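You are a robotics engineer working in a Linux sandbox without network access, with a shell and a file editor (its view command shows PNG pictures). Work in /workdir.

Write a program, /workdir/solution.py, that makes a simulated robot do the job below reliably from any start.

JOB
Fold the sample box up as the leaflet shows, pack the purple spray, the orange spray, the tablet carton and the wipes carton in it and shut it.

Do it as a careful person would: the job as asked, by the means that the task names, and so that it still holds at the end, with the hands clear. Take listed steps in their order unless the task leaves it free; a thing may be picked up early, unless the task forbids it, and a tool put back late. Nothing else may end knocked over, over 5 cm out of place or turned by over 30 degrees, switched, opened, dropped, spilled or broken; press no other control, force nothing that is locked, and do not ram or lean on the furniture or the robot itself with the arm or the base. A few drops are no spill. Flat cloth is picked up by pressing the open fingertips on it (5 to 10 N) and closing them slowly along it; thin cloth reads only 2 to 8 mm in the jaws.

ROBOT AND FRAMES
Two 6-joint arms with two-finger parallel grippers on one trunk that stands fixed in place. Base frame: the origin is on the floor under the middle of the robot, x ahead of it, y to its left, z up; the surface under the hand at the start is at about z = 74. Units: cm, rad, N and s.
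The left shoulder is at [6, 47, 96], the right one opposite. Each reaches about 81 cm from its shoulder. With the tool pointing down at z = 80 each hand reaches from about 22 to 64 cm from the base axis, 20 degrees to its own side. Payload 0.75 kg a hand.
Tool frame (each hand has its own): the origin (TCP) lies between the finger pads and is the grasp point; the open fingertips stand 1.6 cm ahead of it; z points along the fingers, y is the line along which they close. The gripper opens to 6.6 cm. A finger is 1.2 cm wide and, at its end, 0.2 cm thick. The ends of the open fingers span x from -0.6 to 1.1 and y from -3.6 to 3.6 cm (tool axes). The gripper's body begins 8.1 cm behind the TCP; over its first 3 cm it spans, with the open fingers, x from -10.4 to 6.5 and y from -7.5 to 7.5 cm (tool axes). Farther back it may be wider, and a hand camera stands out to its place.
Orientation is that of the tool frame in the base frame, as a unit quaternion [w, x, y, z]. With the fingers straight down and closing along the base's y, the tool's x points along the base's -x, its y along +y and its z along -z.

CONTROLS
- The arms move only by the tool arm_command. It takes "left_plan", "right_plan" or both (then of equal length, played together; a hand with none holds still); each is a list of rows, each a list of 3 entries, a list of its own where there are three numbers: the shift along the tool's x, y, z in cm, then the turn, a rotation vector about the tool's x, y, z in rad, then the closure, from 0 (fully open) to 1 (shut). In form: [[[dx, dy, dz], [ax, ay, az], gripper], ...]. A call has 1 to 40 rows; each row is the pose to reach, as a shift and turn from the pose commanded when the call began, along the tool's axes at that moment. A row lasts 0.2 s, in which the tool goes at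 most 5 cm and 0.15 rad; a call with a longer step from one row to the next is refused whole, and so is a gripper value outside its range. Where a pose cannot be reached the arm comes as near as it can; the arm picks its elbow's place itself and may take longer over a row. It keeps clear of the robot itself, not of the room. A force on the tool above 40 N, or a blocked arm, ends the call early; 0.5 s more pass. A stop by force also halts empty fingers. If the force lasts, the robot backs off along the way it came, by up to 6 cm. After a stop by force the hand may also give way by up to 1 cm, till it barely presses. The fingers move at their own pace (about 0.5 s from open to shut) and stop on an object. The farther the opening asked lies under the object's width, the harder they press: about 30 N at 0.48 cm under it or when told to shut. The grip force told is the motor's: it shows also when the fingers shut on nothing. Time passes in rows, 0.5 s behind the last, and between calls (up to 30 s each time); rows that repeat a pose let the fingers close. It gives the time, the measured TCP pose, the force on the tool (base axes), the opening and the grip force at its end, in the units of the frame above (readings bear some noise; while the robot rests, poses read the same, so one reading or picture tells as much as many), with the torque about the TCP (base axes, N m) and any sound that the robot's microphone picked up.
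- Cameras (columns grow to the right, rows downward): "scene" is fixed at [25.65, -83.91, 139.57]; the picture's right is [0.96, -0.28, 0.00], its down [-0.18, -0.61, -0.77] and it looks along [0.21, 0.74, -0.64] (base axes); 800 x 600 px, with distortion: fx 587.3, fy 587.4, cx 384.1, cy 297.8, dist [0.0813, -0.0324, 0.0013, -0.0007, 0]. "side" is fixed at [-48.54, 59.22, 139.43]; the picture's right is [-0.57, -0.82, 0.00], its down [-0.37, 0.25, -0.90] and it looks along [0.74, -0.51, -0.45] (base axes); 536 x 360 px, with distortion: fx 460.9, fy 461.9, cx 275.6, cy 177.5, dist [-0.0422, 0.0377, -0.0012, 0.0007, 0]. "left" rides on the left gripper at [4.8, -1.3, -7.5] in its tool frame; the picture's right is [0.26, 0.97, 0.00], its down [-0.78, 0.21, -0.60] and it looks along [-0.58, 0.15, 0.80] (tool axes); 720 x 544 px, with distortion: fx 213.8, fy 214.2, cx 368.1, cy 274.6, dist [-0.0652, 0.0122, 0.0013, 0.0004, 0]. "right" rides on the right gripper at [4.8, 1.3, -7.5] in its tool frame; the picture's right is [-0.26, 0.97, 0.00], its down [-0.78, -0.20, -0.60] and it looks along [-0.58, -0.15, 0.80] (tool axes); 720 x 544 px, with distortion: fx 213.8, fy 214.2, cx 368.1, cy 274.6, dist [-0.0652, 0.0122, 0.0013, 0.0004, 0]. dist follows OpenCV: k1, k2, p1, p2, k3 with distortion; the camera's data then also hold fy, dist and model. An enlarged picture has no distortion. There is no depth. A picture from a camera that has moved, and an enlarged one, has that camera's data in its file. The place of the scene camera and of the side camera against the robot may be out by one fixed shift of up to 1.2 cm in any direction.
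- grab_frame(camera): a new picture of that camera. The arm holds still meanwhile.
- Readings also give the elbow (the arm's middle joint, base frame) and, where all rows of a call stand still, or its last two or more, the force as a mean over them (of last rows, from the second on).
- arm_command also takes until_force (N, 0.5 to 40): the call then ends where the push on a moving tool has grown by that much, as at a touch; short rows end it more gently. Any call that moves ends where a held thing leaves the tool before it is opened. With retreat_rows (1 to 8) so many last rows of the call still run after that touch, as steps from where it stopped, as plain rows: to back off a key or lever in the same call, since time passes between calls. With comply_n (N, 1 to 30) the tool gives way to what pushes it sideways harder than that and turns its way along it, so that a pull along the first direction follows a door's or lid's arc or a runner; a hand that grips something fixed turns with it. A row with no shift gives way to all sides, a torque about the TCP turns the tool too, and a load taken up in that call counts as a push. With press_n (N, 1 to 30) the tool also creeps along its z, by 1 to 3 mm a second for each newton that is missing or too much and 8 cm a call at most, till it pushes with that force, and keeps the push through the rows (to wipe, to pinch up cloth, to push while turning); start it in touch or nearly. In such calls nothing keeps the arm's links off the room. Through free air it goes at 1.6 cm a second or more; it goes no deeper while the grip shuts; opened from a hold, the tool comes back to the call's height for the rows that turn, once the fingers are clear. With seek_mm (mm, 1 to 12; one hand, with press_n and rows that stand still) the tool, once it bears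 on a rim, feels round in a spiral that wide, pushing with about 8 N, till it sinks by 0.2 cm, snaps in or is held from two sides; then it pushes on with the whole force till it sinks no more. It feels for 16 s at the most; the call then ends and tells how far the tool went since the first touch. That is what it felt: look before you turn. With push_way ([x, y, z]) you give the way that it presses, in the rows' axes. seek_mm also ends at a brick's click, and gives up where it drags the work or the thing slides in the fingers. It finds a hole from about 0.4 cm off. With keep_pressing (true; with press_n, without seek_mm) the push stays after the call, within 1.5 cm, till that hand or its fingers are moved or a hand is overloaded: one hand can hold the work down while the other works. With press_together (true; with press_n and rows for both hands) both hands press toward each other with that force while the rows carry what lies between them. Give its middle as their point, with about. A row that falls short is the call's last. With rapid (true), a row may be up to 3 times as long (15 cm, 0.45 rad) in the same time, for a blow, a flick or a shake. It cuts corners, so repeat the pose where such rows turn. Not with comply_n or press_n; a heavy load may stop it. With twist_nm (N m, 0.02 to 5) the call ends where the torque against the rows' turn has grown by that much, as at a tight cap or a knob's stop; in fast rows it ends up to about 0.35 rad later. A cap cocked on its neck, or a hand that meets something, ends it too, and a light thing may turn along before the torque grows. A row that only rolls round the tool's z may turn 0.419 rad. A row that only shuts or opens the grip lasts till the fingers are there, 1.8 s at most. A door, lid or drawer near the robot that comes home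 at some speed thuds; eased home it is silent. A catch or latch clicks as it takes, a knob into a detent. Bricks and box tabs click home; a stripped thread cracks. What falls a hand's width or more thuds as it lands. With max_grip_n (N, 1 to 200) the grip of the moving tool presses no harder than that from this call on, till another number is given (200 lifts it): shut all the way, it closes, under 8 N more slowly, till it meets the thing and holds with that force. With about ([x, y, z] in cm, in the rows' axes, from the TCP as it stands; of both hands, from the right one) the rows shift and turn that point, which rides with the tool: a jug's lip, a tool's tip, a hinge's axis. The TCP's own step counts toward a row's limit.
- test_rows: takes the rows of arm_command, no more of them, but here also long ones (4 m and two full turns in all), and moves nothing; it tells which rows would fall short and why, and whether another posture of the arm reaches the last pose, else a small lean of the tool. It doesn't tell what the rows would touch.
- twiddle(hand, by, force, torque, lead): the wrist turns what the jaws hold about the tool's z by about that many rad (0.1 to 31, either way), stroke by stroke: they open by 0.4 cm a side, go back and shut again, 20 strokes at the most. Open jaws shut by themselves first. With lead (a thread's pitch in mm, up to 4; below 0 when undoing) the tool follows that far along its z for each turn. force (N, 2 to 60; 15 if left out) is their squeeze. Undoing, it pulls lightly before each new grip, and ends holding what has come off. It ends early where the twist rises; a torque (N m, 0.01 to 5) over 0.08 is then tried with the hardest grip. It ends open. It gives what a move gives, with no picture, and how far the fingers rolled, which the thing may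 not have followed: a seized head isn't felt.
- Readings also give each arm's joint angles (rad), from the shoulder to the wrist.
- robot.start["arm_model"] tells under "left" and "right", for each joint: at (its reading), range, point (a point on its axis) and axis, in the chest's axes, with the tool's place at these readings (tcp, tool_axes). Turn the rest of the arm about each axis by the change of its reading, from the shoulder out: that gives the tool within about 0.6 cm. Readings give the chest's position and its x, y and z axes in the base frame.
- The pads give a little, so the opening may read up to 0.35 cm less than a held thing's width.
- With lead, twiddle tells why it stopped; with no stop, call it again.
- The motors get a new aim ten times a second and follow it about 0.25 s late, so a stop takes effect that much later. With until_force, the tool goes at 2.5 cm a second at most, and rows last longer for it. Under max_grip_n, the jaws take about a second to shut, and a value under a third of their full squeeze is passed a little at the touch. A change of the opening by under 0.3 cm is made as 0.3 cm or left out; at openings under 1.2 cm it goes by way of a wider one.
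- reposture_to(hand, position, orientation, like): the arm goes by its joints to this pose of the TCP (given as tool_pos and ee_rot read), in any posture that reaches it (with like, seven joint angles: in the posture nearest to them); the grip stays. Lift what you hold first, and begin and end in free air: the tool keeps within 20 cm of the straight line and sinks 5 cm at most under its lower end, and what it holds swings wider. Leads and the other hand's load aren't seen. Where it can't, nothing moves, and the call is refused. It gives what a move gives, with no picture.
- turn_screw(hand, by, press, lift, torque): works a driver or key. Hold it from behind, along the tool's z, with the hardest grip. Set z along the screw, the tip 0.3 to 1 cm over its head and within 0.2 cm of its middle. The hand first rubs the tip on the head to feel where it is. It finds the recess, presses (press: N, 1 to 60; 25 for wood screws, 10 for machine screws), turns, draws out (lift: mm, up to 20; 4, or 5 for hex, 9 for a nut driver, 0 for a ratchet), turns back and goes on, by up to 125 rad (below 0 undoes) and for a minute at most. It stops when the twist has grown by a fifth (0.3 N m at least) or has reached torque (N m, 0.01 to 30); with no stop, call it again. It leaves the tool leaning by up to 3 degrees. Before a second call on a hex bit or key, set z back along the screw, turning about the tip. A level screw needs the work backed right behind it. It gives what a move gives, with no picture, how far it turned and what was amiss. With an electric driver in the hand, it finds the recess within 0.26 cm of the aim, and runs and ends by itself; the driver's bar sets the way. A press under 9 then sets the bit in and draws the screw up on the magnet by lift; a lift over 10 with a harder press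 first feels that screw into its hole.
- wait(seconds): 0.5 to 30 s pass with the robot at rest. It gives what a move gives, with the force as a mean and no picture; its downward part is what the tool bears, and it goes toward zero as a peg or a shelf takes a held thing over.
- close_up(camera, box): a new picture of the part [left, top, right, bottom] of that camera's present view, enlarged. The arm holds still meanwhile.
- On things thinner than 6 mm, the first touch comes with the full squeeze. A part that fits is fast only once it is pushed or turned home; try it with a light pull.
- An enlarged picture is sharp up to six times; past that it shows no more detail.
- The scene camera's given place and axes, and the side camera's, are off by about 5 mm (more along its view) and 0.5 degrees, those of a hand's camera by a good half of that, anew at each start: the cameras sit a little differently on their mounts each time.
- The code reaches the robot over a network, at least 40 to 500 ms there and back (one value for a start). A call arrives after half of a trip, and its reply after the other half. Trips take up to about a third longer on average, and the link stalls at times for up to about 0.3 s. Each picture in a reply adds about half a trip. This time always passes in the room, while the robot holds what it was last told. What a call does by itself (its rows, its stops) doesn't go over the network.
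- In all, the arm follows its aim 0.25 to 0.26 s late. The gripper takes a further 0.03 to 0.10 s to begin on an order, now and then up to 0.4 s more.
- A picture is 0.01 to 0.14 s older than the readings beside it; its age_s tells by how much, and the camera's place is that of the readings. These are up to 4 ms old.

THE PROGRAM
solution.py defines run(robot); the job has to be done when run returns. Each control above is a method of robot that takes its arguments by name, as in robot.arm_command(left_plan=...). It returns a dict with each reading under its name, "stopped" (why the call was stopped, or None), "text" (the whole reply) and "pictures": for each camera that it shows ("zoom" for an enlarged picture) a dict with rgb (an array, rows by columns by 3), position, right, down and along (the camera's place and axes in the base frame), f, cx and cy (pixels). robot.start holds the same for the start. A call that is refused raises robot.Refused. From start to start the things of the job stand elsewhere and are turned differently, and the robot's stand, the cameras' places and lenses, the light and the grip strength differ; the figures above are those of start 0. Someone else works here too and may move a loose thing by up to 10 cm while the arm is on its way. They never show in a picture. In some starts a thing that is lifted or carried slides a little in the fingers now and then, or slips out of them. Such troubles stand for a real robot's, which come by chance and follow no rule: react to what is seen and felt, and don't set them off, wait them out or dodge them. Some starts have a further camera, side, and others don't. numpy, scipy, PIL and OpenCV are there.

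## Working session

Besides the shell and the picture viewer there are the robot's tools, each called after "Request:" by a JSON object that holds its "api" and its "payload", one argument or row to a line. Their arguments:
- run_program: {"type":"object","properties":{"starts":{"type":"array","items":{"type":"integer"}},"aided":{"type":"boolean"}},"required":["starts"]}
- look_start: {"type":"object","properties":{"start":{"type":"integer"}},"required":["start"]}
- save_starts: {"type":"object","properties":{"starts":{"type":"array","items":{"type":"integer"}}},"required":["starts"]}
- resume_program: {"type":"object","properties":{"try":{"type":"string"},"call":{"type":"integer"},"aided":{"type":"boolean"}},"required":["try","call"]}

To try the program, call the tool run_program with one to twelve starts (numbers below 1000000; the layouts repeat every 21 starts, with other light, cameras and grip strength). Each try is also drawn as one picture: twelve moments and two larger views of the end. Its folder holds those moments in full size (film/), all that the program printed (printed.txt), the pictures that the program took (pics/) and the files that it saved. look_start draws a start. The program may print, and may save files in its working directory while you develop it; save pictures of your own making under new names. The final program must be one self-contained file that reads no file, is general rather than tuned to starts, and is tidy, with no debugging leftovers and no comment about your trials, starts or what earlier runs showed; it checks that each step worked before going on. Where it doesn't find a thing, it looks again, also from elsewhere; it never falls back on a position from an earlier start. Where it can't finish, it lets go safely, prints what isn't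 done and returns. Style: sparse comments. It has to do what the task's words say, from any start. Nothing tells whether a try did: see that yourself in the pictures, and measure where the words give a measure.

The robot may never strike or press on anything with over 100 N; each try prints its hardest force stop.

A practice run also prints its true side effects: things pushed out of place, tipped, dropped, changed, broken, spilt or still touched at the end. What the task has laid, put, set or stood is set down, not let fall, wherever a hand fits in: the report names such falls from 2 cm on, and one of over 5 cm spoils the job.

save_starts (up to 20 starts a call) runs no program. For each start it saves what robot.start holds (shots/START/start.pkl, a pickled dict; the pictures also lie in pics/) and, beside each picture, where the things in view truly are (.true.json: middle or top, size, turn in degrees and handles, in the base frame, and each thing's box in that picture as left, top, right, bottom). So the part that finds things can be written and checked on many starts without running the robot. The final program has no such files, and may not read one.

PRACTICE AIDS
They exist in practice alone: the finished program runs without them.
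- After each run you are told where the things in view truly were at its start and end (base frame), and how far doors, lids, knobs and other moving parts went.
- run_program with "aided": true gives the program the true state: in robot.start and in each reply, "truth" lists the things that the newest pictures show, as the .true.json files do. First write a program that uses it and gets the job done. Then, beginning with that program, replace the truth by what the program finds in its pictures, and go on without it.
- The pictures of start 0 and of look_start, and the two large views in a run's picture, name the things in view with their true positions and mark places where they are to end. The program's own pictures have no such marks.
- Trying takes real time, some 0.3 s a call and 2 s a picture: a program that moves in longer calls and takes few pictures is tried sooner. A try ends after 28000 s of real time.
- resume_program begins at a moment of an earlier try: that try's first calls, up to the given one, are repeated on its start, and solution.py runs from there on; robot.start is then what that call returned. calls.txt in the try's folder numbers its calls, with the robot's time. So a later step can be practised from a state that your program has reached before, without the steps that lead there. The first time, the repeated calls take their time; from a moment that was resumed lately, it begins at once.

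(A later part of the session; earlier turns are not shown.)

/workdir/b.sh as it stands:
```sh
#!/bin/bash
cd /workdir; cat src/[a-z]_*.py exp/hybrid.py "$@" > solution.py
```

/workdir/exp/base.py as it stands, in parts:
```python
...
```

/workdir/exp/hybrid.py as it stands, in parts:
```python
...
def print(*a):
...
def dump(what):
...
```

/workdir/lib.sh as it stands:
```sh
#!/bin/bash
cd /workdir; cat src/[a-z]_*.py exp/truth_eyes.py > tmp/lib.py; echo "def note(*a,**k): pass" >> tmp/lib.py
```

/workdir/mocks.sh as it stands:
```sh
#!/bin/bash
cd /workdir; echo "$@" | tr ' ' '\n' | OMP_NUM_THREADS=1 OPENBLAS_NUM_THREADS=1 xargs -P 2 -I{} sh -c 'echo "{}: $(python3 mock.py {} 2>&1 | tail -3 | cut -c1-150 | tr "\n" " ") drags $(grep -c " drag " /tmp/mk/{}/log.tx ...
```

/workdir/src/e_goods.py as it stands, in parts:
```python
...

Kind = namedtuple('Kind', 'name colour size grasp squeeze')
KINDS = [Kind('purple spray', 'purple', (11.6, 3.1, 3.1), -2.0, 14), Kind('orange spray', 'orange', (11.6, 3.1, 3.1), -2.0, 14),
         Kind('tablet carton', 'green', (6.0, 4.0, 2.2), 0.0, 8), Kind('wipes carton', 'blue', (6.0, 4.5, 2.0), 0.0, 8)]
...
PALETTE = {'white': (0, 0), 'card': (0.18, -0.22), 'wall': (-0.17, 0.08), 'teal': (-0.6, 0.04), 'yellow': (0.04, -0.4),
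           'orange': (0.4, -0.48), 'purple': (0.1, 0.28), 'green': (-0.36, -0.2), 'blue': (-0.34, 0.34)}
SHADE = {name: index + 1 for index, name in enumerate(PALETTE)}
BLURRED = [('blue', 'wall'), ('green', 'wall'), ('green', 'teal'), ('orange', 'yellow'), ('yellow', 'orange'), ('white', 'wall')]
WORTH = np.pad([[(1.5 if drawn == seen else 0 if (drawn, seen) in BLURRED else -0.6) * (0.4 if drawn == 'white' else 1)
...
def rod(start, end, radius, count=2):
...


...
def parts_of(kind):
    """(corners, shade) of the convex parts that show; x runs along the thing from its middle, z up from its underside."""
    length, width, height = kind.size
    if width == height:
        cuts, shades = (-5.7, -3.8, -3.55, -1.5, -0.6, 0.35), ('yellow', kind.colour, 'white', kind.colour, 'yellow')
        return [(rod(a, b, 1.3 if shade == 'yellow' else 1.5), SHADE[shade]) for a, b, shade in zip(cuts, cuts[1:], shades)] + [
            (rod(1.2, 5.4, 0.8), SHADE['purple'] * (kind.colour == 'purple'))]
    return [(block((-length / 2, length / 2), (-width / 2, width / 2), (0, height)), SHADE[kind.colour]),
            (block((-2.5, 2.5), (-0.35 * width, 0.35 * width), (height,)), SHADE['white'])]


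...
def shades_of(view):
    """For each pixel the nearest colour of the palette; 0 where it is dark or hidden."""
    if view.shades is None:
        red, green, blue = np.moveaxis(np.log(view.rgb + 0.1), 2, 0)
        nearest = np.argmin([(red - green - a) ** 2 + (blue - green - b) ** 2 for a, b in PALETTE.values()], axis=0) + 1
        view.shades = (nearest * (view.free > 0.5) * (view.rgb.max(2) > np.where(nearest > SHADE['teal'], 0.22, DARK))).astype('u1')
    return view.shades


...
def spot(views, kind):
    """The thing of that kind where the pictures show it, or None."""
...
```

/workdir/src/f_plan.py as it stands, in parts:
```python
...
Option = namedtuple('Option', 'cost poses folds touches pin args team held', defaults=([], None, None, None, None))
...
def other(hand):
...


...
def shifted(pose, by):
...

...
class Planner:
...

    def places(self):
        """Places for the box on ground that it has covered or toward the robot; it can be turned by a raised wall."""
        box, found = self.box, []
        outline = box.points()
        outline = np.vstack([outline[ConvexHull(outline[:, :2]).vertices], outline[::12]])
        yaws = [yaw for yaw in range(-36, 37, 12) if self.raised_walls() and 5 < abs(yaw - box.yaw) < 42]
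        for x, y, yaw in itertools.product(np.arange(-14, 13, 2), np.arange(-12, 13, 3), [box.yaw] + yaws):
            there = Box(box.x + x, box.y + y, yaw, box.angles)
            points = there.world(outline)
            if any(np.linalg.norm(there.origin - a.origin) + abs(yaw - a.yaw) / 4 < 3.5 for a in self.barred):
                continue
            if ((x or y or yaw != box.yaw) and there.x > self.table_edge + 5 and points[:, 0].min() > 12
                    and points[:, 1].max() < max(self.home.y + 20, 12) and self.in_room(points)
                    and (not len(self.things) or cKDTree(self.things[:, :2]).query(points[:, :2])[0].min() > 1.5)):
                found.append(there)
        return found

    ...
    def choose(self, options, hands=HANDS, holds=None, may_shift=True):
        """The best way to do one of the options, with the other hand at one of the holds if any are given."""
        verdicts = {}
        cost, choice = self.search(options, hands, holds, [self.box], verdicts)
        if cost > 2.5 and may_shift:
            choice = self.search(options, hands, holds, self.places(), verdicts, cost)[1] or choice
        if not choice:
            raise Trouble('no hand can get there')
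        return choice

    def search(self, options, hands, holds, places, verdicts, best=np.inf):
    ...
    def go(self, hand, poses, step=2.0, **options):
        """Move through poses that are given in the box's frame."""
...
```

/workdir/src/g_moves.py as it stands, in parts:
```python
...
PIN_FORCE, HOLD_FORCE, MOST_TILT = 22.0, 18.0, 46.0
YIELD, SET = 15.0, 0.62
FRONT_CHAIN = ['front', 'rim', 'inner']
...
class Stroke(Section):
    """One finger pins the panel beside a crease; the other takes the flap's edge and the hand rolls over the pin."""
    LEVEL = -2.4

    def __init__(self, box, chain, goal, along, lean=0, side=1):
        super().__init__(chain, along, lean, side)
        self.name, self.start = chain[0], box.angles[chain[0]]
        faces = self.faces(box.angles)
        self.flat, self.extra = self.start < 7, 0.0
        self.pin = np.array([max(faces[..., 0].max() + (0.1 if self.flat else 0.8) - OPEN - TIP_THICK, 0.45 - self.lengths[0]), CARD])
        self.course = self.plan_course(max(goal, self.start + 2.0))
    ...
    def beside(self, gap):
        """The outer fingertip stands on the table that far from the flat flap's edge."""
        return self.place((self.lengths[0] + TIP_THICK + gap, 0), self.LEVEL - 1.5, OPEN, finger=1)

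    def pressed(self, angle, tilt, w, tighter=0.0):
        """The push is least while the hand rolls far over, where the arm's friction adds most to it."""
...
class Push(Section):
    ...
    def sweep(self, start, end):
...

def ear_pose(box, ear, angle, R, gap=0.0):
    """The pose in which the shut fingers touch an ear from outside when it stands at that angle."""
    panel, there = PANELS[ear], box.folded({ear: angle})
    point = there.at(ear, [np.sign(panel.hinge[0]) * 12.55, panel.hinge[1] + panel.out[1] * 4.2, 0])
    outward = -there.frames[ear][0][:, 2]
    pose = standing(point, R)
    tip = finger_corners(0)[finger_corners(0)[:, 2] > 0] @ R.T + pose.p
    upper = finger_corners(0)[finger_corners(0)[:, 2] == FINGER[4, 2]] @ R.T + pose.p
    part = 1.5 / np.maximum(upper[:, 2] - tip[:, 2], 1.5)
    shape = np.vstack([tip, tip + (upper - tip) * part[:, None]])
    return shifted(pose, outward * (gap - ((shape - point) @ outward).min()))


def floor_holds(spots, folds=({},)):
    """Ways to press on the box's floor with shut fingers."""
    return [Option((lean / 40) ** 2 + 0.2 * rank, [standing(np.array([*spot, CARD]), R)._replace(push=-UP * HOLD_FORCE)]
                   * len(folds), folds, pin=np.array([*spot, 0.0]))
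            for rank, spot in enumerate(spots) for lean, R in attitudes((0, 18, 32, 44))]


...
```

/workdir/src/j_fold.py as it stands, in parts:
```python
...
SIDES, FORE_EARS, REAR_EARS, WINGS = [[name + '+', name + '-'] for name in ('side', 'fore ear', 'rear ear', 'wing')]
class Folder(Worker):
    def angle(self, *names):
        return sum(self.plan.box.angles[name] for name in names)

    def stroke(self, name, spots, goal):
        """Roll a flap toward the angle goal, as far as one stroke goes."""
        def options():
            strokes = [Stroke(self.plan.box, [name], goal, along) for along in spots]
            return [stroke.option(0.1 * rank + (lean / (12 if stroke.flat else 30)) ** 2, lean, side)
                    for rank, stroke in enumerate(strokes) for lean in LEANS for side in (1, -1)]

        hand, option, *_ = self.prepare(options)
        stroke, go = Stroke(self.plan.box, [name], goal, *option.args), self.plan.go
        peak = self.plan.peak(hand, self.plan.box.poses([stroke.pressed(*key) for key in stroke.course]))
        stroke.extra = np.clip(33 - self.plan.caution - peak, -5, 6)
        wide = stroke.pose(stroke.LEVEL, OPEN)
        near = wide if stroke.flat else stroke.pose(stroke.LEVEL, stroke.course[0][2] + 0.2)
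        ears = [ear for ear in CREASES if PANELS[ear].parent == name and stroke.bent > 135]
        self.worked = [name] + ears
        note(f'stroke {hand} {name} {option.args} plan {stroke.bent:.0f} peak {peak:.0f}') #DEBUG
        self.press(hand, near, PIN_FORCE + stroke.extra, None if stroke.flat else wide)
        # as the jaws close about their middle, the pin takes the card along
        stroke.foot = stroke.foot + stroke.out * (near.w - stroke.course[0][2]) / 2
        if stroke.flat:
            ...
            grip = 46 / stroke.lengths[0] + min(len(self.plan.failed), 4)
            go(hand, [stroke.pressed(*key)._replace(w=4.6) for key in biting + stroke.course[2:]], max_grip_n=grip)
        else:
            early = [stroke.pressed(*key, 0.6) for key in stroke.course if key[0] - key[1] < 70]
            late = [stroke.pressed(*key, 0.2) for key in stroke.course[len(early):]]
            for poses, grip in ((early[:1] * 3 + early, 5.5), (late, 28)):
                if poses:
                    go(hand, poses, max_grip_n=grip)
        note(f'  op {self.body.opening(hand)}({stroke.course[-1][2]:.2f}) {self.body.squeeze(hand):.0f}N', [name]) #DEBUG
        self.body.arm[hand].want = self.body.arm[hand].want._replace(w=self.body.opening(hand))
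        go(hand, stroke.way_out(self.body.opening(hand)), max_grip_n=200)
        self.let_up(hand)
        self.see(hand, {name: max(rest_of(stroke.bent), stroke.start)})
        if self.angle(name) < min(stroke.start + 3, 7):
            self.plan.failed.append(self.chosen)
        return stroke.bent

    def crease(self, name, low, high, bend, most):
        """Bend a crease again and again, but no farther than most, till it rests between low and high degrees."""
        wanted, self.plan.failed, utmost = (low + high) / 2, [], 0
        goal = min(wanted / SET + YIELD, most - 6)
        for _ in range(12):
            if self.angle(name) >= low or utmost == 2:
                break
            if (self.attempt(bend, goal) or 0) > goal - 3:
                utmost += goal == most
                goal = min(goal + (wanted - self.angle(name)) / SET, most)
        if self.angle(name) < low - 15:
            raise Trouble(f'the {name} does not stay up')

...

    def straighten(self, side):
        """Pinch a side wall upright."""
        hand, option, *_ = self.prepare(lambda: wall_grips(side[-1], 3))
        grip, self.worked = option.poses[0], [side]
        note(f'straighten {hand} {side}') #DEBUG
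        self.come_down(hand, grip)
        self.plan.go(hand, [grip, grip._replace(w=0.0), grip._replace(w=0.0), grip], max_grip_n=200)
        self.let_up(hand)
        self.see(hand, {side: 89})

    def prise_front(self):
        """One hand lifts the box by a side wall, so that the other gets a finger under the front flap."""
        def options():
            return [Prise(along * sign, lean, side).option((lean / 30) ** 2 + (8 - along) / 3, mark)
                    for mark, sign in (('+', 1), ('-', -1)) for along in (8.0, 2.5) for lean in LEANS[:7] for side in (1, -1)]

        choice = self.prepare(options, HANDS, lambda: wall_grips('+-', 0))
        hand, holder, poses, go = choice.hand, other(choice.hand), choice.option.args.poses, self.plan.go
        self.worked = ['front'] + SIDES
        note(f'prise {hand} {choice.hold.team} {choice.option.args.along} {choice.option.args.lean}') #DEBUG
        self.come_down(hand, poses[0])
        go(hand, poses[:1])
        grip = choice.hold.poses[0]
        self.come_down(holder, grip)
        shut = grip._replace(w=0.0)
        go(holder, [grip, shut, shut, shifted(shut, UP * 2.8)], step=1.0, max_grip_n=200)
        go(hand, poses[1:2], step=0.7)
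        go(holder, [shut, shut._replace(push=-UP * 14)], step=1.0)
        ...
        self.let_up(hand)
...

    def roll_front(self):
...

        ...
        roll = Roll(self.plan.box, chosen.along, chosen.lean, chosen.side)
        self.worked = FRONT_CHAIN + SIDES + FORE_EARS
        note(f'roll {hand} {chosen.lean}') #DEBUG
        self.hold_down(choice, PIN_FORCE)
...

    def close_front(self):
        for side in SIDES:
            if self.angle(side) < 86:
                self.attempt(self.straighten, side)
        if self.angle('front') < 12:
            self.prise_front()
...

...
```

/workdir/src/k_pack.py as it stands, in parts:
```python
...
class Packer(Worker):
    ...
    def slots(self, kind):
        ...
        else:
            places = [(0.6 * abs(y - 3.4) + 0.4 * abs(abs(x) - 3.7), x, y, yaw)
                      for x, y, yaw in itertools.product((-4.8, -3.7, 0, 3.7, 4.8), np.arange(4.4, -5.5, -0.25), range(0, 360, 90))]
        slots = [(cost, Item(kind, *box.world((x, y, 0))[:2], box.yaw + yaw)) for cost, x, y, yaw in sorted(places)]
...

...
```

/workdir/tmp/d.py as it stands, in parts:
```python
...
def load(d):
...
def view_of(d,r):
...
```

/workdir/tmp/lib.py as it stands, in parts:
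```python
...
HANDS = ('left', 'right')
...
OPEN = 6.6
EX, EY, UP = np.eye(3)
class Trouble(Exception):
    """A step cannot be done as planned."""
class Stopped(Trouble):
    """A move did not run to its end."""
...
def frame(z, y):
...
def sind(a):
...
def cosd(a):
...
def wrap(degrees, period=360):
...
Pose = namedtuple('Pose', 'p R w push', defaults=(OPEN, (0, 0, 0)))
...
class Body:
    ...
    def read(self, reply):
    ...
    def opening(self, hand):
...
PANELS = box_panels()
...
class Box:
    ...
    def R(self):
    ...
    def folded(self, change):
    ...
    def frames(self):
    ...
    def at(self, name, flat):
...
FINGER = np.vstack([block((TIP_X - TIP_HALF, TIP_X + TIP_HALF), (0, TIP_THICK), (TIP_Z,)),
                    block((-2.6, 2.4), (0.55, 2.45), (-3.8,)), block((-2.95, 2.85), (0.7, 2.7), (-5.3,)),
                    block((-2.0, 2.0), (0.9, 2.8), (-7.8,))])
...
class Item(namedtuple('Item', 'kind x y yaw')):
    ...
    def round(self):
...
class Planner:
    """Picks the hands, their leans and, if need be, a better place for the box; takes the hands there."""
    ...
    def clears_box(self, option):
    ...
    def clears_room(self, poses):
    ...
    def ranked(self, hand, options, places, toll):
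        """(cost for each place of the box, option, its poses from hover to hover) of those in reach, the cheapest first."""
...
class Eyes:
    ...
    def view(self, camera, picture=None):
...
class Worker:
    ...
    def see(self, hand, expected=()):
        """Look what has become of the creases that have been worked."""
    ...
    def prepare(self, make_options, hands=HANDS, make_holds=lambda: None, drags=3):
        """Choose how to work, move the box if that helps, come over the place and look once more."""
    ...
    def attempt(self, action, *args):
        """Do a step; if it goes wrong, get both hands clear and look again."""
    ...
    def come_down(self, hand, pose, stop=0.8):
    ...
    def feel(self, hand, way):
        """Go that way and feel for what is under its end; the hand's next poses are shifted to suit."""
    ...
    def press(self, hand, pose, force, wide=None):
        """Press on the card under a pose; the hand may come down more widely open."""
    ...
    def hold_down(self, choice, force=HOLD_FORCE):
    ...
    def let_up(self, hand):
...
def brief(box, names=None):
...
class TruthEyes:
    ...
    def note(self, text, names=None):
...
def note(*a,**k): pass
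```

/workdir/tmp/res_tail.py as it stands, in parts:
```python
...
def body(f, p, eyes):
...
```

```bash
cd /workdir && export PYTHONPATH=$PYTHONPATH:. && cat > tmp/spall.py <<'E'
from tmp.d import *
import collections
stat=collections.defaultdict(list)
for d in sys.argv[1:]:
    for e in load(d):
        if e['what']=='spot' and e['true'] and e['kind'] in os.environ.get('K','purple spray,orange spray,tablet carton,wipes carton'):
            K=[k for k in KINDS if k.name==e['kind']][0]; t=e['true']
            it=spot([view_of(d,r) for r in e['views']],K)
            def err(g):
                if not g: return None
                return np.array([g[0]-t['centre'][0],g[1]-t['centre'][1],wrap(g[2]-t['yaw']-90*bool(K.grasp),360 if K.grasp else 180)])
            a,b=err(e['got']),err(it and it[1:])
            bad=lambda x: x is None or np.hypot(*x[:2])>1.8 or abs(x[2])>14
            stat[K.name].append((bad(a),bad(b),a is None,b is None))
            if bad(b): print(d[5:],K.name,[(v['camera'],v['call']) for v in e['views']],a,b)
for k,v in stat.items(): print(k,len(v),'bad old/new, none old/new',np.sum(v,0))
E
python3 - <<'E'
import re
p='/workdir/src/e_goods.py'; s=open(p).read()
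s=s.replace("""Kind = namedtuple('Kind', 'name colour size grasp squeeze')""","""Kind = namedtuple('Kind', 'name colour size grasp squeeze')""")
s=s.replace("""'green': (-0.36, -0.2), 'blue': (-0.34, 0.34)}""","""'green': (-0.36, -0.2), 'blue': (-0.34, 0.34), 'salmon': (0.21, -0.1)}""")
s=s.replace("""('yellow', 'orange'), ('white', 'wall')]""","""('yellow', 'orange'), ('white', 'wall'),
           ('salmon', 'card'), ('salmon', 'white')]""")
s=s.replace("""(rod(1.2, 5.4, 0.8), SHADE['purple'] * (kind.colour == 'purple'))]""","""(rod(1.2, 5.4, 0.8), SHADE['purple' if kind.colour == 'purple' else 'salmon'])]""")
s=s.replace("""        view.shades = (nearest *""","""        nearest[(nearest == SHADE['salmon']) & (view.rgb[..., 0] < 0.7)] = SHADE['card']
        view.shades = (nearest *""")
open(p,'w').write(s)
E
./lib.sh; (K='orange spray' python3 tmp/spall.py runs/088_start0 runs/088_start13 runs/088_start14 runs/088_start16 > /tmp/a.txt &  K='orange spray' python3 tmp/spall.py runs/088_start5 runs/088_start3 runs/088_start9 runs/088_start19 > /tmp/b.txt; wait); cat /tmp/a.txt /tmp/b.txt
```

```text
088_start0 orange spray [('scene', 567), ('left', 568)] None None
088_start0 orange spray [('scene', 663), ('left', 664)] [ -2.54  -1.7  -71.  ] [ -3.1    1.25 -33.5 ]
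088_start0 orange spray [('scene', 698), ('left', 699)] None None
088_start0 orange spray [('scene', 771), ('left', 772)] None None
088_start0 orange spray [('scene', 946), ('left', 947)] None None
088_start0 orange spray [('left', 1426)] None None
088_start0 orange spray [('scene', 1427)] None None
088_start0 orange spray [('scene', 1429), ('left', 1430)] None None
088_start0 orange spray [('left', 1431)] None None
088_start0 orange spray [('scene', 1432)] None None
088_start13 orange spray [('scene', 531), ('left', 532)] None None
088_start13 orange spray [('scene', 625), ('left', 626)] None None
088_start13 orange spray [('scene', 662), ('left', 663)] None None
088_start13 orange spray [('scene', 700), ('left', 701)] None None
088_start13 orange spray [('scene', 735), ('left', 736)] None None
088_start13 orange spray [('scene', 770), ('left', 771)] None None
088_start13 orange spray [('scene', 856), ('left', 857)] None None
088_start13 orange spray [('scene', 897), ('left', 898)] None None
088_start13 orange spray [('scene', 938), ('left', 939)] None None
088_start13 orange spray [('scene', 979), ('left', 980)] None None
088_start13 orange spray [('scene', 1020), ('left', 1021)] None None
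088_start13 orange spray [('scene', 1061), ('left', 1062)] None None
088_start14 orange spray [('scene', 759), ('left', 760)] None None
088_start14 orange spray [('scene', 794), ('left', 795)] None None
088_start14 orange spray [('scene', 832), ('left', 833)] None None
088_start14 orange spray [('scene', 850), ('left', 851)] None None
088_start14 orange spray [('scene', 910), ('left', 911)] None None
088_start14 orange spray [('scene', 947), ('left', 948)] None [ -3.5    0.9  -92.25]
088_start16 orange spray [('scene', 511), ('left', 512)] None None
088_start16 orange spray [('scene', 625), ('left', 626)] None None
088_start16 orange spray [('scene', 718), ('left', 719)] None None
088_start16 orange spray [('scene', 755), ('left', 756)] None None
orange spray 151 bad old/new, none old/new [39 32 34 30]
088_start5 orange spray [('scene', 167), ('left', 168)] None None
088_start5 orange spray [('scene', 193), ('left', 194)] None None
088_start5 orange spray [('scene', 219), ('left', 220)] None None
088_start5 orange spray [('scene', 325), ('left', 326)] [  3.97  -2.76 -65.5 ] [  3.97  -2.76 -65.5 ]
088_start5 orange spray [('scene', 621), ('left', 622)] None None
088_start5 orange spray [('scene', 656), ('left', 657)] None None
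088_start5 orange spray [('scene', 921), ('left', 922)] None None
088_start5 orange spray [('scene', 1081), ('left', 1082)] None None
088_start5 orange spray [('left', 1490)] None None
088_start5 orange spray [('left', 1494)] None None
088_start9 orange spray [('scene', 722), ('left', 723)] None None
088_start9 orange spray [('scene', 759), ('left', 760)] None None
088_start9 orange spray [('scene', 1023), ('left', 1024)] None None
088_start9 orange spray [('scene', 1064), ('left', 1065)] None None
orange spray 153 bad old/new, none old/new [18 14 16 13]
```

```bash
cd /workdir && python3 - <<'E'
p='/workdir/src/g_moves.py'; s=open(p).read()
s=s.replace("LEVEL = -2.4","LEVEL = -1.6").replace("self.LEVEL - 1.5, OPEN, finger=1)","-3.4, OPEN, finger=1)")
a=s.index('def ear_pose'); b=s.index('def floor_holds')
s=s[:a]+'''class Sweep:
    """One finger of the open hand takes an ear round; it begins low, so that the wall stays upright and the ear off the floor."""
    SPAN, GOAL = 5.0, 181.0

    def __init__(self, ear, heading, lean, tilt, side):
        self.ear, self.end = ear, np.array([np.sign(PANELS[ear].hinge[0]), PANELS[ear].out[1], 1])
        normal, along = self.end * [(cosd(heading), sind(heading), 0), (-sind(heading), cosd(heading), 0)]
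        self.R = frame(-UP - along * np.tan(np.radians(lean)) - normal * np.tan(np.radians(tilt)), normal * side)
        self.tip, self.upper = np.split((FINGER[:8] + EY * self.SPAN / 2) * [1, side, 1] @ self.R.T, 2)

    def pose(self, box, angle, gap=0.0):
        there, height = box.folded({self.ear: angle}), np.interp(angle, (25, 110), (1.1, 2.9))
        point, outward = there.at(self.ear, self.end * [9.5 + height, 12.0, 0]), -there.frames[self.ear][0][:, 2]
        p = np.r_[point[:2] - self.tip.mean(0)[:2], height - self.tip[:, 2].min()]
        part = np.minimum((4.7 - p[2] - self.tip[:, 2]) / (self.upper - self.tip)[:, 2], 1)
        shape = p + np.vstack([self.tip, self.tip + (self.upper - self.tip) * part[:, None]])
        return Pose(p + outward * (gap - ((shape - point) @ outward).min()), self.R, self.SPAN)

    def course(self, box, count):
        """The ear's angles and the hand's poses, from just outside the ear on."""
        angles = np.linspace(box.angles[self.ear], self.GOAL, count)
        return angles, [self.pose(box, angle, 0.9 * (k == 0)) for k, angle in enumerate(angles)]

    def option(self, box, cost):
        angles, poses = self.course(box, 5)
        return Option(cost, poses, [{self.ear: angle} for angle in angles], [self.ear, PANELS[self.ear].parent], None, self)


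'''+s[b:]
open(p,'w').write(s)

p='/workdir/src/j_fold.py'; s=open(p).read()
a=s.index("        wide = stroke.pose(stroke.LEVEL, OPEN)"); b=s.index("        note(f'  op {self.body.opening(hand)}({stroke")
s=s[:a]+'''        self.worked = [name] + self.children(name) * (name in SIDES and stroke.bent > 135)
        note(f'stroke {hand} {name} {option.args} plan {stroke.bent:.0f} peak {peak:.0f}') #DEBUG
        (self.peel if stroke.flat else self.roll_on)(hand, stroke)
'''+s[b:]
a=s.index("    def crease("); b=s.index("    def straighten(")
s=s[:a]+'''    def peel(self, hand, stroke):
        """The outer fingertip slides along the table into the flat flap's edge; the hand rolls once the grip has built up."""
        self.come_down(hand, stroke.beside(0.7))
        self.feel(hand, [stroke.beside(0.7)])
        stroke.foot = stroke.foot - stroke.out * 0.4
        self.plan.go(hand, [shifted(stroke.beside(gap), UP * 0.05) for gap in (1.1, 0)]
                     + [stroke.beside(0), stroke.pressed(0, stroke.LEVEL, OPEN)], step=0.4)
        grip = min(50 / stroke.lengths[0], 0.62 * (PIN_FORCE - 1 + stroke.extra)) + (0, 2, -1.5)[len(self.plan.failed) % 3]
        self.plan.go(hand, [stroke.pressed(*key)._replace(w=stroke.lengths[0] - 0.2) for key in stroke.course[:1] * 9 + stroke.course],
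                     max_grip_n=grip)

    def roll_on(self, hand, stroke):
        """The outer finger comes under the raised flap; the grip is light till the flap stands steeply between the fingers."""
        near = stroke.pose(stroke.LEVEL, stroke.course[0][2] + 0.2)
        self.press(hand, near, PIN_FORCE + stroke.extra, stroke.pose(stroke.LEVEL, OPEN))
        # as the jaws close about their middle, the pin takes the card along
        stroke.foot = stroke.foot + stroke.out * 0.1
        early = [stroke.pressed(*key, 0.6) for key in stroke.course if key[0] - key[1] < 70]
        late = [stroke.pressed(*key, 0.2) for key in stroke.course[len(early):]]
        for poses, grip in ((early[:1] * 7 + early, 5.5), (late, 28)):
            if poses:
                self.plan.go(hand, poses, max_grip_n=grip)

    def raise_flap(self, name, spots, low, high):
        """Bend a crease farther and farther till it rests between low and high degrees."""
        wanted, self.plan.failed, utmost = (low + high) / 2, [], 0
        goal = min(wanted / SET + YIELD, MOST_BENT - 6)
        for _ in range(14):
            if self.angle(name) >= low or utmost == 2:
                break
            if (self.attempt(self.stroke, name, spots, goal) or 0) > goal - 3:
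                utmost += goal == MOST_BENT
                goal = min(goal + (wanted - self.angle(name)) / SET, MOST_BENT)
        if self.angle(name) < low - 15:
            raise Trouble(f'the {name} does not stay up')

    def sweep_ear(self, ear):
        """One hand holds the floor down while the other takes the ear round."""
        def options():
            return [Sweep(ear, heading, lean, tilt, side).option(self.plan.box, ((lean - 30) / 12) ** 2 + abs(heading - 20) / 30)
                    for heading, lean, tilt, side in itertools.product((0, 15, 30, 45), (14, 24, 34, 42), (0, 12), (1, -1))]

        end = PANELS[ear].out[1]
        spots = [(0, -end * 4), (-np.sign(PANELS[ear].hinge[0]) * 4, -end * 3), (0, -end * 7), (0, 0)]
        choice = self.prepare(options, HANDS, lambda: floor_holds(spots))
        before, self.worked = self.plan.box, [PANELS[ear].parent, ear]
        angles, poses = choice.option.args.course(before, 20)
        note(f'sweep {choice.hand} {ear} cost {choice.option.cost:.2f} {choice.option.args.R[:, 2]} {choice.option.args.R[:, 1]}') #DEBUG
        self.hold_down(choice)
        self.come_down(choice.hand, poses[0], 0.3)
        self.plan.go(choice.hand, poses, step=1.0)
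        note('  bent', self.worked) #DEBUG
        self.plan.go(choice.hand, [pose for pose, angle in zip(poses, angles) if angle > 72][::-1], step=1.5)
        self.let_up(choice.hand)
        self.let_up(other(choice.hand))
        self.see(choice.hand, {ear: 90})
        if np.linalg.norm(self.plan.box.origin - before.origin) > 1.2 or abs(self.plan.box.yaw - before.yaw) > 4:
            raise Stopped(f'the box has slid while the {ear} was folded')
        return True

    def fold_ear(self, ear):
        """An ear that has only caught on the floor looks folded too, so it counts only after a clean sweep."""
        self.plan.failed, sweeps = [], 0
        for _ in range(8):
            if self.attempt(self.sweep_ear, ear):
                sweeps += 1
                if self.angle(ear) > (84, 80, 70)[min(sweeps, 3) - 1]:
                    return
        raise Trouble(f'the {ear} does not stay in')

'''+s[b:]
s=s.replace('''        return sum(self.plan.box.angles[name] for name in names)
''','''        return sum(self.plan.box.angles[name] for name in names)

    @staticmethod
    def ears(side):
        return ['fore ear' + side[-1], 'rear ear' + side[-1]]
''')
s=s.replace("self.worked = [name] + self.children(name) * (name in SIDES and stroke.bent > 135)","self.worked = [name] + self.ears(name) * bool(name in SIDES and stroke.bent > 135)")
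s=s.replace("grip, self.worked = option.poses[0], [side]","grip, self.worked = option.poses[0], [side] + self.ears(side)")
s=s.replace("self.worked = ['front'] + SIDES\n","self.worked = FRONT_CHAIN + SIDES + FORE_EARS\n")
s=s.replace('''    def close_front(self):
        for side''','''    def close_front(self):
        for ear in FORE_EARS:
            if self.angle(ear) < 70:
                self.fold_ear(ear)
        for side''')
open(p,'w').write(s)

p='/workdir/src/g_moves.py'; s=open(p).read()
s=s.replace("YIELD, SET = 15.0, 0.62","YIELD, SET, MOST_BENT = 15.0, 0.62, 171.0")
open(p,'w').write(s)

p='/workdir/src/f_plan.py'; s=open(p).read()
s=s.replace("def places(self):","def places(self, shift):")
s=s.replace("yaws = [yaw for yaw in range(-36, 37, 12) if","yaws = [yaw for yaw in np.arange(shift[2] - 36, 37, 12) if")
s=s.replace("itertools.product(np.arange(-14, 13, 2), np.arange(-12, 13, 3), [box.yaw] + yaws)","itertools.product(np.arange(shift[0] - 14, 13, 2), np.arange(shift[1] - 12, 13, 3), [box.yaw] + yaws)")
s=s.replace('''        if cost > 2.5 and may_shift:
            choice = self.search(options, hands, holds, self.places(), verdicts, cost)[1] or choice
        if not choice:
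            raise Trouble('no hand can get there')
        return choice
''','''        for shift in itertools.product((0, 1), (0, 1.5), (0, 6)):
            if cost > 2.5 and may_shift:
                choice = self.search(options, hands, holds, self.places(shift), verdicts, cost)[1] or choice
            if choice:
                return choice
        raise Trouble('no hand can get there')
''')
open(p,'w').write(s)

p='/workdir/src/k_pack.py'; s=open(p).read()
s=s.replace('''            places = [(0.6 * abs(y - 3.4) + 0.4 * abs(abs(x) - 3.7), x, y, yaw)
                      for x, y, yaw in itertools.product((-4.8, -3.7, 0, 3.7, 4.8), np.arange''','''            xs = (-4.8, -3.7, 3.7, 4.8) + (0,) * (len(self.plan.packed) > 2)
            places = [(0.6 * abs(y - 3.4) + 0.4 * abs(abs(x) - 3.7), x, y, yaw)
                      for x, y, yaw in itertools.product(xs, np.arange''')
open(p,'w').write(s)
E
./b.sh && time ./mocks.sh 0 1 2 3 4 5 6 7 8 9 10 11 12 13 14 15 16 17 18 19
```

```text
1: the box is folded, packed and shut mock ok 1341.199999999998 514  drags 5 puts 4 !! 1
0: the box is folded, packed and shut mock ok 1224.5999999999972 477  drags 3 puts 4 !! 1
2: the box is folded, packed and shut mock ok 1294.199999999998 500  drags 5 puts 4 !! 1
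3: the purple spray is not packed; not done: packing it, shutting it mock ok 1214.4000000000005 478  drags 7 puts 0 !! 13
5: the box is folded, packed and shut mock ok 1330.999999999998 520  drags 5 puts 4 !! 1
4: the purple spray is not packed; not done: packing it, shutting it mock ok 1236.999999999998 502  drags 4 puts 6 !! 1
6: the box is folded, packed and shut mock ok 1370.9999999999977 528  drags 6 puts 5 !! 1
7: the box is folded, packed and shut mock ok 1291.9999999999973 498  drags 4 puts 4 !! 1
8: the box is folded, packed and shut mock ok 1246.5999999999979 483  drags 3 puts 4 !! 1
9: the box is folded, packed and shut mock ok 1260.5999999999979 486  drags 2 puts 4 !! 1
10: the box is folded, packed and shut mock ok 1352.9999999999975 521  drags 6 puts 4 !! 1
11: the box is folded, packed and shut mock ok 1415.5999999999979 537  drags 8 puts 4 !! 1
13: the box is folded, packed and shut mock ok 1277.7999999999981 493  drags 4 puts 4 !! 1
12: the box is folded, packed and shut mock ok 1432.399999999998 567  drags 6 puts 4 !! 1
15: the box is folded, packed and shut mock ok 1269.9999999999982 492  drags 4 puts 4 !! 1
14: the box cannot be put where its lid can be shut; not done: folding it, packing it, shutting it mock ok 1199.999999999999 473  drags 3 puts 1 !! 4
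16: the wing+ does not stay up; not done: folding it, packing it, shutting it mock ok 863.999999999998 348  drags 3 puts 0 !! 13
17: the box is folded, packed and shut mock ok 1309.5999999999985 499  drags 4 puts 4 !! 1
19: the box is folded, packed and shut mock ok 1398.7999999999981 531  drags 6 puts 4 !! 1
18: the box cannot be put where its lid can be shut; not done: folding it, packing it, shutting it mock ok 1187.3999999999994 470  drags 3 puts 1 !! 4
real	3m54.788s
user	7m41.195s
sys	0m1.330s
```

```bash
cd /workdir && for n in 3 4 14 16 18; do echo "== $n"; grep -E "drag|!!|sweep|put|pick|roll|prise|lift|push|check" /tmp/mk/$n/log.txt | cut -c1-150 | uniq -f2 | tail -26; done
```

```text
== 3
  98  185  drag right to (34.8,-15.3,2) | (44.8,-18.3,2) side+=0 side-=0
 206  337  drag right to (39.0,-15.0,-36) | (44.8,-18.3,2) side+=0 side-=0
 314  490  drag right to (31.0,-11.7,-12) | (44.8,-18.3,2) side+=0 side-=0
 326  508 sweep left fore ear+ cost 0.28 [ 0.14 -0.54 -0.83] [ 0.97  0.26 -0.  ]
 356  547 sweep left fore ear- cost 0.28 [-0.14 -0.54 -0.83] [-0.97  0.26 -0.  ]
 387  595 sweep right rear ear+ cost 0.78 [-0.17  0.55 -0.82] [ 0.98  0.1  -0.14]
 418  638  drag right to (30.8,-11.5,24) | (44.8,-18.3,2) side+=0 side-=0
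 433  669 sweep right rear ear- cost 0.28 [-0.14  0.54 -0.83] [-0.97 -0.26 -0.  ]
 466  720 prise left + 8.0 24
 503  766  drag right to (31.3,-11.2,0) | (44.8,-18.3,2) side+=0 side-=0
 575  872  drag right to (41.5,-5.3,0) | (44.8,-18.3,2) side+=0 side-=0
 703 1054  drag right to (39.7,-5.2,12) | (44.8,-18.3,2) side+=0 side-=0
 718 1083 lift right ('-', 1, 78, 24)
 738 1106   check purple spray False [ 4.18 15.45  0.3 ] 163 | err 0.0,0.0,0 true 40.4,10.7,76.1,175 tilt 90
 748 1129 pick left purple spray (Grip(spin=0, lean=0, along=0, width=3.1), 0) | err 0.0,0.0,0 true 40.4,10.7,76.1,175 tilt 90
 758 1140 !! there is no place for the purple spray
 824 1214 !! the purple spray is not packed; not done: packing it, shutting it
 824 1214 !! there is no place for the purple spray
== 4
 326  495 sweep left fore ear+ cost 0.28 [-0.03 -0.58 -0.82] [ 0.98  0.16 -0.14]
 356  537 sweep left fore ear- cost 0.28 [-0.14 -0.54 -0.83] [-0.97  0.26 -0.  ]
 387  584 sweep right rear ear+ cost 0.28 [-0.03  0.58 -0.82] [ 0.98 -0.16 -0.14]
 417  628 sweep right rear ear- cost 0.28 [-0.14  0.54 -0.83] [-0.97 -0.26 -0.  ]
 450  680 prise left + 8.0 0
 659  970  drag right to (39.9,-5.7,12) | (45.1,-3.2,-9) side+=0 side-=0
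 674  999 lift right ('-', 1, 78, 24)
 694 1023   check purple spray False [ 5.78 31.79  0.3 ] 2 | err 0.0,0.0,0 true 39.0,26.3,76.1,14 tilt 90
 702 1038 pick left purple spray (Grip(spin=0, lean=0, along=0, width=3.1), 0) | err 0.0,0.0,0 true 39.0,26.3,76.1,14 tilt 90
 718 1057 put [ 1.24 14.91  0.3 ] -12 cost 20.4 op 0.0 | err -1.0,-17.3,-14 true 39.0,26.3,76.1,14 tilt 90
 726 1065   check purple spray False [ 1.24 14.91  0.3 ] -12 | err -1.0,-17.3,-14 true 39.0,26.3,76.1,14 tilt 90
 731 1070 pick left purple spray (Grip(spin=0, lean=0, along=0, width=3.1), 0) | err -1.0,-17.3,-14 true 39.0,26.3,76.1,14 tilt 90
 747 1088 put [ 1.36 14.8   0.3 ] -12 cost 20.4 op 0.0 | err -1.0,-17.3,-14 true 39.0,26.3,76.1,14 tilt 90
 755 1096   check purple spray False [ 1.36 14.8   0.3 ] -12 | err -1.0,-17.3,-14 true 39.0,26.3,76.1,14 tilt 90
 760 1101 pick left purple spray (Grip(spin=0, lean=0, along=0, width=3.1), 0) | err -1.0,-17.3,-14 true 39.0,26.3,76.1,14 tilt 90
 776 1120 put [13.77 15.33  0.3 ] -42 cost 20.8 op 0.0 | err 11.0,-14.3,-44 true 39.0,26.3,76.1,14 tilt 90
 784 1129   check purple spray False [13.77 15.33  0.3 ] -42 | err 11.0,-14.3,-44 true 39.0,26.3,76.1,14 tilt 90
 789 1134 pick left purple spray (Grip(spin=0, lean=-12, along=0, width=3.1), 0) | err 11.0,-14.3,-44 true 39.0,26.3,76.1,14 tilt 90
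 805 1153 put [ 1.43 14.95  0.3 ] -12 cost 20.4 op 0.0 | err -1.0,-17.3,-14 true 39.0,26.3,76.1,14 tilt 90
 813 1161   check purple spray False [ 1.43 14.95  0.3 ] -12 | err -1.0,-17.3,-14 true 39.0,26.3,76.1,14 tilt 90
 818 1167 pick left purple spray (Grip(spin=0, lean=0, along=0, width=3.1), 0) | err -1.0,-17.3,-14 true 39.0,26.3,76.1,14 tilt 90
 834 1184 put [ 1.35 14.92  0.3 ] -12 cost 20.4 op 0.0 | err -1.0,-17.3,-14 true 39.0,26.3,76.1,14 tilt 90
 842 1193   check purple spray False [ 1.35 14.92  0.3 ] -12 | err -1.0,-17.3,-14 true 39.0,26.3,76.1,14 tilt 90
 847 1198 pick left purple spray (Grip(spin=0, lean=0, along=0, width=3.1), 0) | err -1.0,-17.3,-14 true 39.0,26.3,76.1,14 tilt 90
 863 1216 put [ 1.37 14.97  0.3 ] -12 cost 20.4 op 0.0 | err -1.0,-17.3,-14 true 39.0,26.3,76.1,14 tilt 90
 871 1224 !! the purple spray is not packed; not done: packing it, shutting it
== 14
 304  467  drag right to (35.5,-10.3,0) | (41.8,-18.6,-11) side+=0 side-=0
 316  488 sweep left fore ear+ cost 0.28 [-0.03 -0.58 -0.82] [-0.98 -0.16  0.14]
 346  531 sweep left fore ear- cost 0.28 [-0.14 -0.54 -0.83] [ 0.97 -0.26  0.  ]
 377  578 sweep right rear ear+ cost 0.28 [-0.03  0.58 -0.82] [ 0.98 -0.16 -0.14]
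 407  620 sweep right rear ear- cost 0.28 [-0.14  0.54 -0.83] [-0.97 -0.26 -0.  ]
 440  672 prise left + 8.0 0
 537  809  drag right to (41.3,-4.0,-12) | (41.8,-18.6,-11) side+=0 side-=0
 666  994  drag left to (35.0,-7.1,-12) | (41.8,-18.6,-11) side+=0 side-=0
 678 1012 lift right ('+', 1, 78, 24)
 794 1156 !! no hand can get there
 812 1177 !! the box cannot be put where its lid can be shut; not done: folding it, packing it, shutting it
== 16
  98  190  drag right to (35.3,-10.1,-4) | (41.3,-4.1,-4) side+=-0 side-=-0
 206  339  drag right to (39.5,-7.3,-36) | (41.3,-4.1,-4) side+=-0 side-=-0
 312  480  drag right to (39.5,-7.3,0) | (41.3,-4.1,-4) side+=-0 side-=-0
 324  501 sweep left fore ear+ cost 0.28 [-0.03 -0.58 -0.82] [-0.98 -0.16  0.14]
 352  538 sweep left fore ear- cost 0.28 [-0.14 -0.54 -0.83] [-0.97  0.26 -0.  ]
 383  586 sweep right rear ear+ cost 0.28 [-0.03  0.58 -0.82] [ 0.98 -0.16 -0.14]
 413  630 sweep right rear ear- cost 0.28 [-0.14  0.54 -0.83] [-0.97 -0.26 -0.  ]
 446  682 prise left + 8.0 0
 509  769 !! no hand can get there
 581  850 !! the wing+ does not stay up; not done: folding it, packing it, shutting it
== 18
 102  184  drag right to (35.5,-8.3,11) | (45.5,-5.3,11) side+=0 side-=0
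 216  354  drag right to (37.0,-10.9,11) | (45.5,-5.3,11) side+=0 side-=0
 322  498 sweep left fore ear+ cost 0.28 [-0.03 -0.58 -0.82] [ 0.98  0.16 -0.14]
 350  535 sweep left fore ear- cost 0.42 [-0.11 -0.39 -0.91] [ 0.97 -0.26  0.  ]
 383  585 sweep right rear ear+ cost 0.28 [-0.03  0.58 -0.82] [ 0.98 -0.16 -0.14]
 413  626 sweep right rear ear- cost 0.28 [-0.14  0.54 -0.83] [-0.97 -0.26 -0.  ]
 446  679 prise left + 8.0 12
 655  969  drag right to (35.4,-10.3,10) | (45.5,-5.3,11) side+=0 side-=0
 670  998 lift right ('+', 1, 78, 24)
 788 1143 !! no hand can get there
 806 1164 !! the box cannot be put where its lid can be shut; not done: folding it, packing it, shutting it
```

```bash
cd /workdir && for n in 14 16; do echo "== $n"; cut -c1-170 /tmp/mk/$n/log.txt | awk -v a=$([ $n = 14 ] && echo 670 || echo 470) '$1>a' | head -24; done; cat tmp/feas.py; cat lib.sh
```

```text
== 14
 678 1012 lift right ('+', 1, 78, 24)
 682 1016    miss left -2.23
 690 1027   top op 0.0 | (41.8,-18.6,-11) back=-0 lid=0 rear ear+=0 rear ear-=0 wing+=0 wing-=0
 710 1053 lift right ('+', 1, 78, 24)
 714 1057    miss left -2.26
 722 1068   top op 0.0 | (41.8,-18.6,-11) back=-0 lid=0 rear ear+=0 rear ear-=0 wing+=0 wing-=0
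 742 1094 lift right ('+', 1, 78, 24)
 746 1098    miss left -2.24
 754 1109   top op 0.0 | (41.8,-18.6,-11) back=-0 lid=0 rear ear+=0 rear ear-=0 wing+=0 wing-=0
 774 1132 lift right ('+', 1, 78, 24)
 778 1136    miss left -2.24
 786 1147   top op 0.0 | (41.8,-18.6,-11) back=-0 lid=0 rear ear+=0 rear ear-=0 wing+=0 wing-=0
 794 1156 !! no hand can get there
 800 1163 !! no hand can get there
 806 1170 !! no hand can get there
 812 1177 !! the box cannot be put where its lid can be shut; not done: folding it, packing it, shutting it
== 16
 479  726 stroke right wing+ (0, -12, -1) plan 52 peak 26
 483  730    miss right -1.72
 487  739   op 3.7199999999999998(5.70) 0N | (41.3,-4.1,-4) wing+=0
 497  752 stroke right wing+ (0, -12, -1) plan 85 peak 28
 501  756    miss right -1.69
 505  764   op 3.6113145093564665(4.21) 0N | (41.3,-4.1,-4) wing+=0
 509  769 !! no hand can get there
 515  776 !! no hand can get there
 521  782 !! no hand can get there
 527  789 !! no hand can get there
 533  796 !! no hand can get there
 539  803 !! no hand can get there
 545  810 !! no hand can get there
 551  816 !! no hand can get there
 557  823 !! no hand can get there
 563  830 !! no hand can get there
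 569  837 !! no hand can get there
 575  844 !! no hand can get there
 581  850 !! the wing+ does not stay up; not done: folding it, packing it, shutting it
from tmp.cal import *
import time
d=sys.argv[1]; e,S=eyes_of(d); plan=e.plan
plan.home=Box(S['truth']['x'],S['truth']['y'],S['truth']['yaw']); plan.table_edge=S['edge']
D=load(d); L=[x for x in D if x['what']=='look'][-1]
plan.box=Box(*L['true']); print(L['true'])
for k in KINDS:
    g=[x for x in D if x['what']=='spot' and x['kind']==k.name and x['got']]
    it=Item(k,*g[-1]['got']); plan.goods[k]=it; e.rest[k]=it.ground() if it.round else NOTHING; print(it[1:])
plan.things=np.vstack([NOTHING,*e.rest.values(),*(i.ground() for i in plan.goods.values())])
opts=[Roll(plan.box,0,lean,side).option((lean/30)**2) for lean in LEANS for side in (1,-1)]
holds=floor_holds([(0,-3),(0,-5.5),(4,-3),(-4,-3)])
print([(o.args.lean,o.args.side) for o in opts if plan.clears_box(o)])
base=plan.box
for yaw in (-24,-12,0,12,24):
    print('yaw',yaw)
    for y in (-16,-14,-12,-10,-8):
        row=[]
        for x in (30,33,36,39,42):
            plan.box=Box(x,y,yaw,base.angles)
            c,ch=plan.search(opts,HANDS,holds,[plan.box],{})
            r=plan.ranked('left',opts,[plan.box],0)
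            row.append(f'{c:5.1f}' if ch else ' room' if r else '  -  ')
        print(y,*row)
#!/bin/bash
cd /workdir; cat src/[a-z]_*.py exp/truth_eyes.py > tmp/lib.py; echo "def note(*a,**k): pass" >> tmp/lib.py
```

```bash
cd /workdir && cat > tmp/why.py <<'E'

plain_choose = Planner.choose
def choose(self, options, hands=HANDS, holds=None, may_shift=True):
    try: return plain_choose(self, options, hands, holds, may_shift)
    except Trouble:
        P = self.places((0, 0, 0)); builtins.print('box', brief(self.box), 'places', len(P), 'edge', self.table_edge)
        for what, O in (('work', options), ('hold', holds or [])):
            ok = [o for o in O if self.clears_box(o)]
            builtins.print(what, len(O), 'clear box', len(ok))
            for h in HANDS:
                r = self.ranked(h, ok, [self.box] + P, 0)
                builtins.print('  ', h, 'in reach', len(r), 'best', [round(float(c.min()), 1) for c, _, _ in r[:5]], 'room', [sum(self.clears_room(([self.box] + P)[k].poses(p)) for k in np.flatnonzero(np.isfinite(c))) for c, _, p in r[:5]])
        pickle.dump(dict(box=vars(self.box), home=vars(self.home), things=self.things, edge=self.table_edge), open('/workdir/tmp/why.pkl', 'wb'))
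        raise SystemExit
Planner.choose = choose
E
./b.sh tmp/why.py; for n in 16 14 18; do python3 mock.py $n | cut -c1-300 & done; wait
```

```text
box (39.0,-7.5,-1) front=90 rim=79 inner=101 back=2 lid=5 flap=-2 side+=89 side-=89 fore ear+=91 fore ear-=90 rear ear+=89 rear ear-=91 wing+=43 wing-=2 places 161 edge 30
work 54 clear box 0
   left in reach 0 best [] room []
   right in reach 0 best [] room []
hold 0 clear box 0
   left in reach 0 best [] room []
   right in reach 0 best [] room []
box (35.3,-7.2,-12) front=90 rim=81 inner=99 back=24 lid=-7 flap=61 side+=90 side-=90 fore ear+=89 fore ear-=91 rear ear+=91 rear ear-=89 wing+=87 wing-=88 places 309 edge 24
work 28 clear box 0
   left in reach 0 best [] room []
   right in reach 0 best [] room []
hold 28 clear box 28
   left in reach 18 best [0.0, 0.2, 0.2, 0.6, 0.6] room [34, 26, 35, 16, 28]
   right in reach 20 best [0.0, 0.0, 0.2, 0.2, 0.3] room [10, 4, 20, 6, 4]
box (34.8,-10.3,10) front=88 rim=81 inner=100 back=24 lid=-6 flap=62 side+=90 side-=90 fore ear+=89 fore ear-=87 rear ear+=91 rear ear-=91 wing+=86 wing-=90 places 364 edge 28.5
work 28 clear box 0
   left in reach 0 best [] room []
   right in reach 0 best [] room []
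hold 28 clear box 28
   left in reach 16 best [0.0, 0.2, 0.2, 0.6, 0.6] room [41, 33, 49, 29, 28]
   right in reach 24 best [0.0, 0.0, 0.2, 0.2, 0.2] room [40, 14, 23, 57, 32]
```

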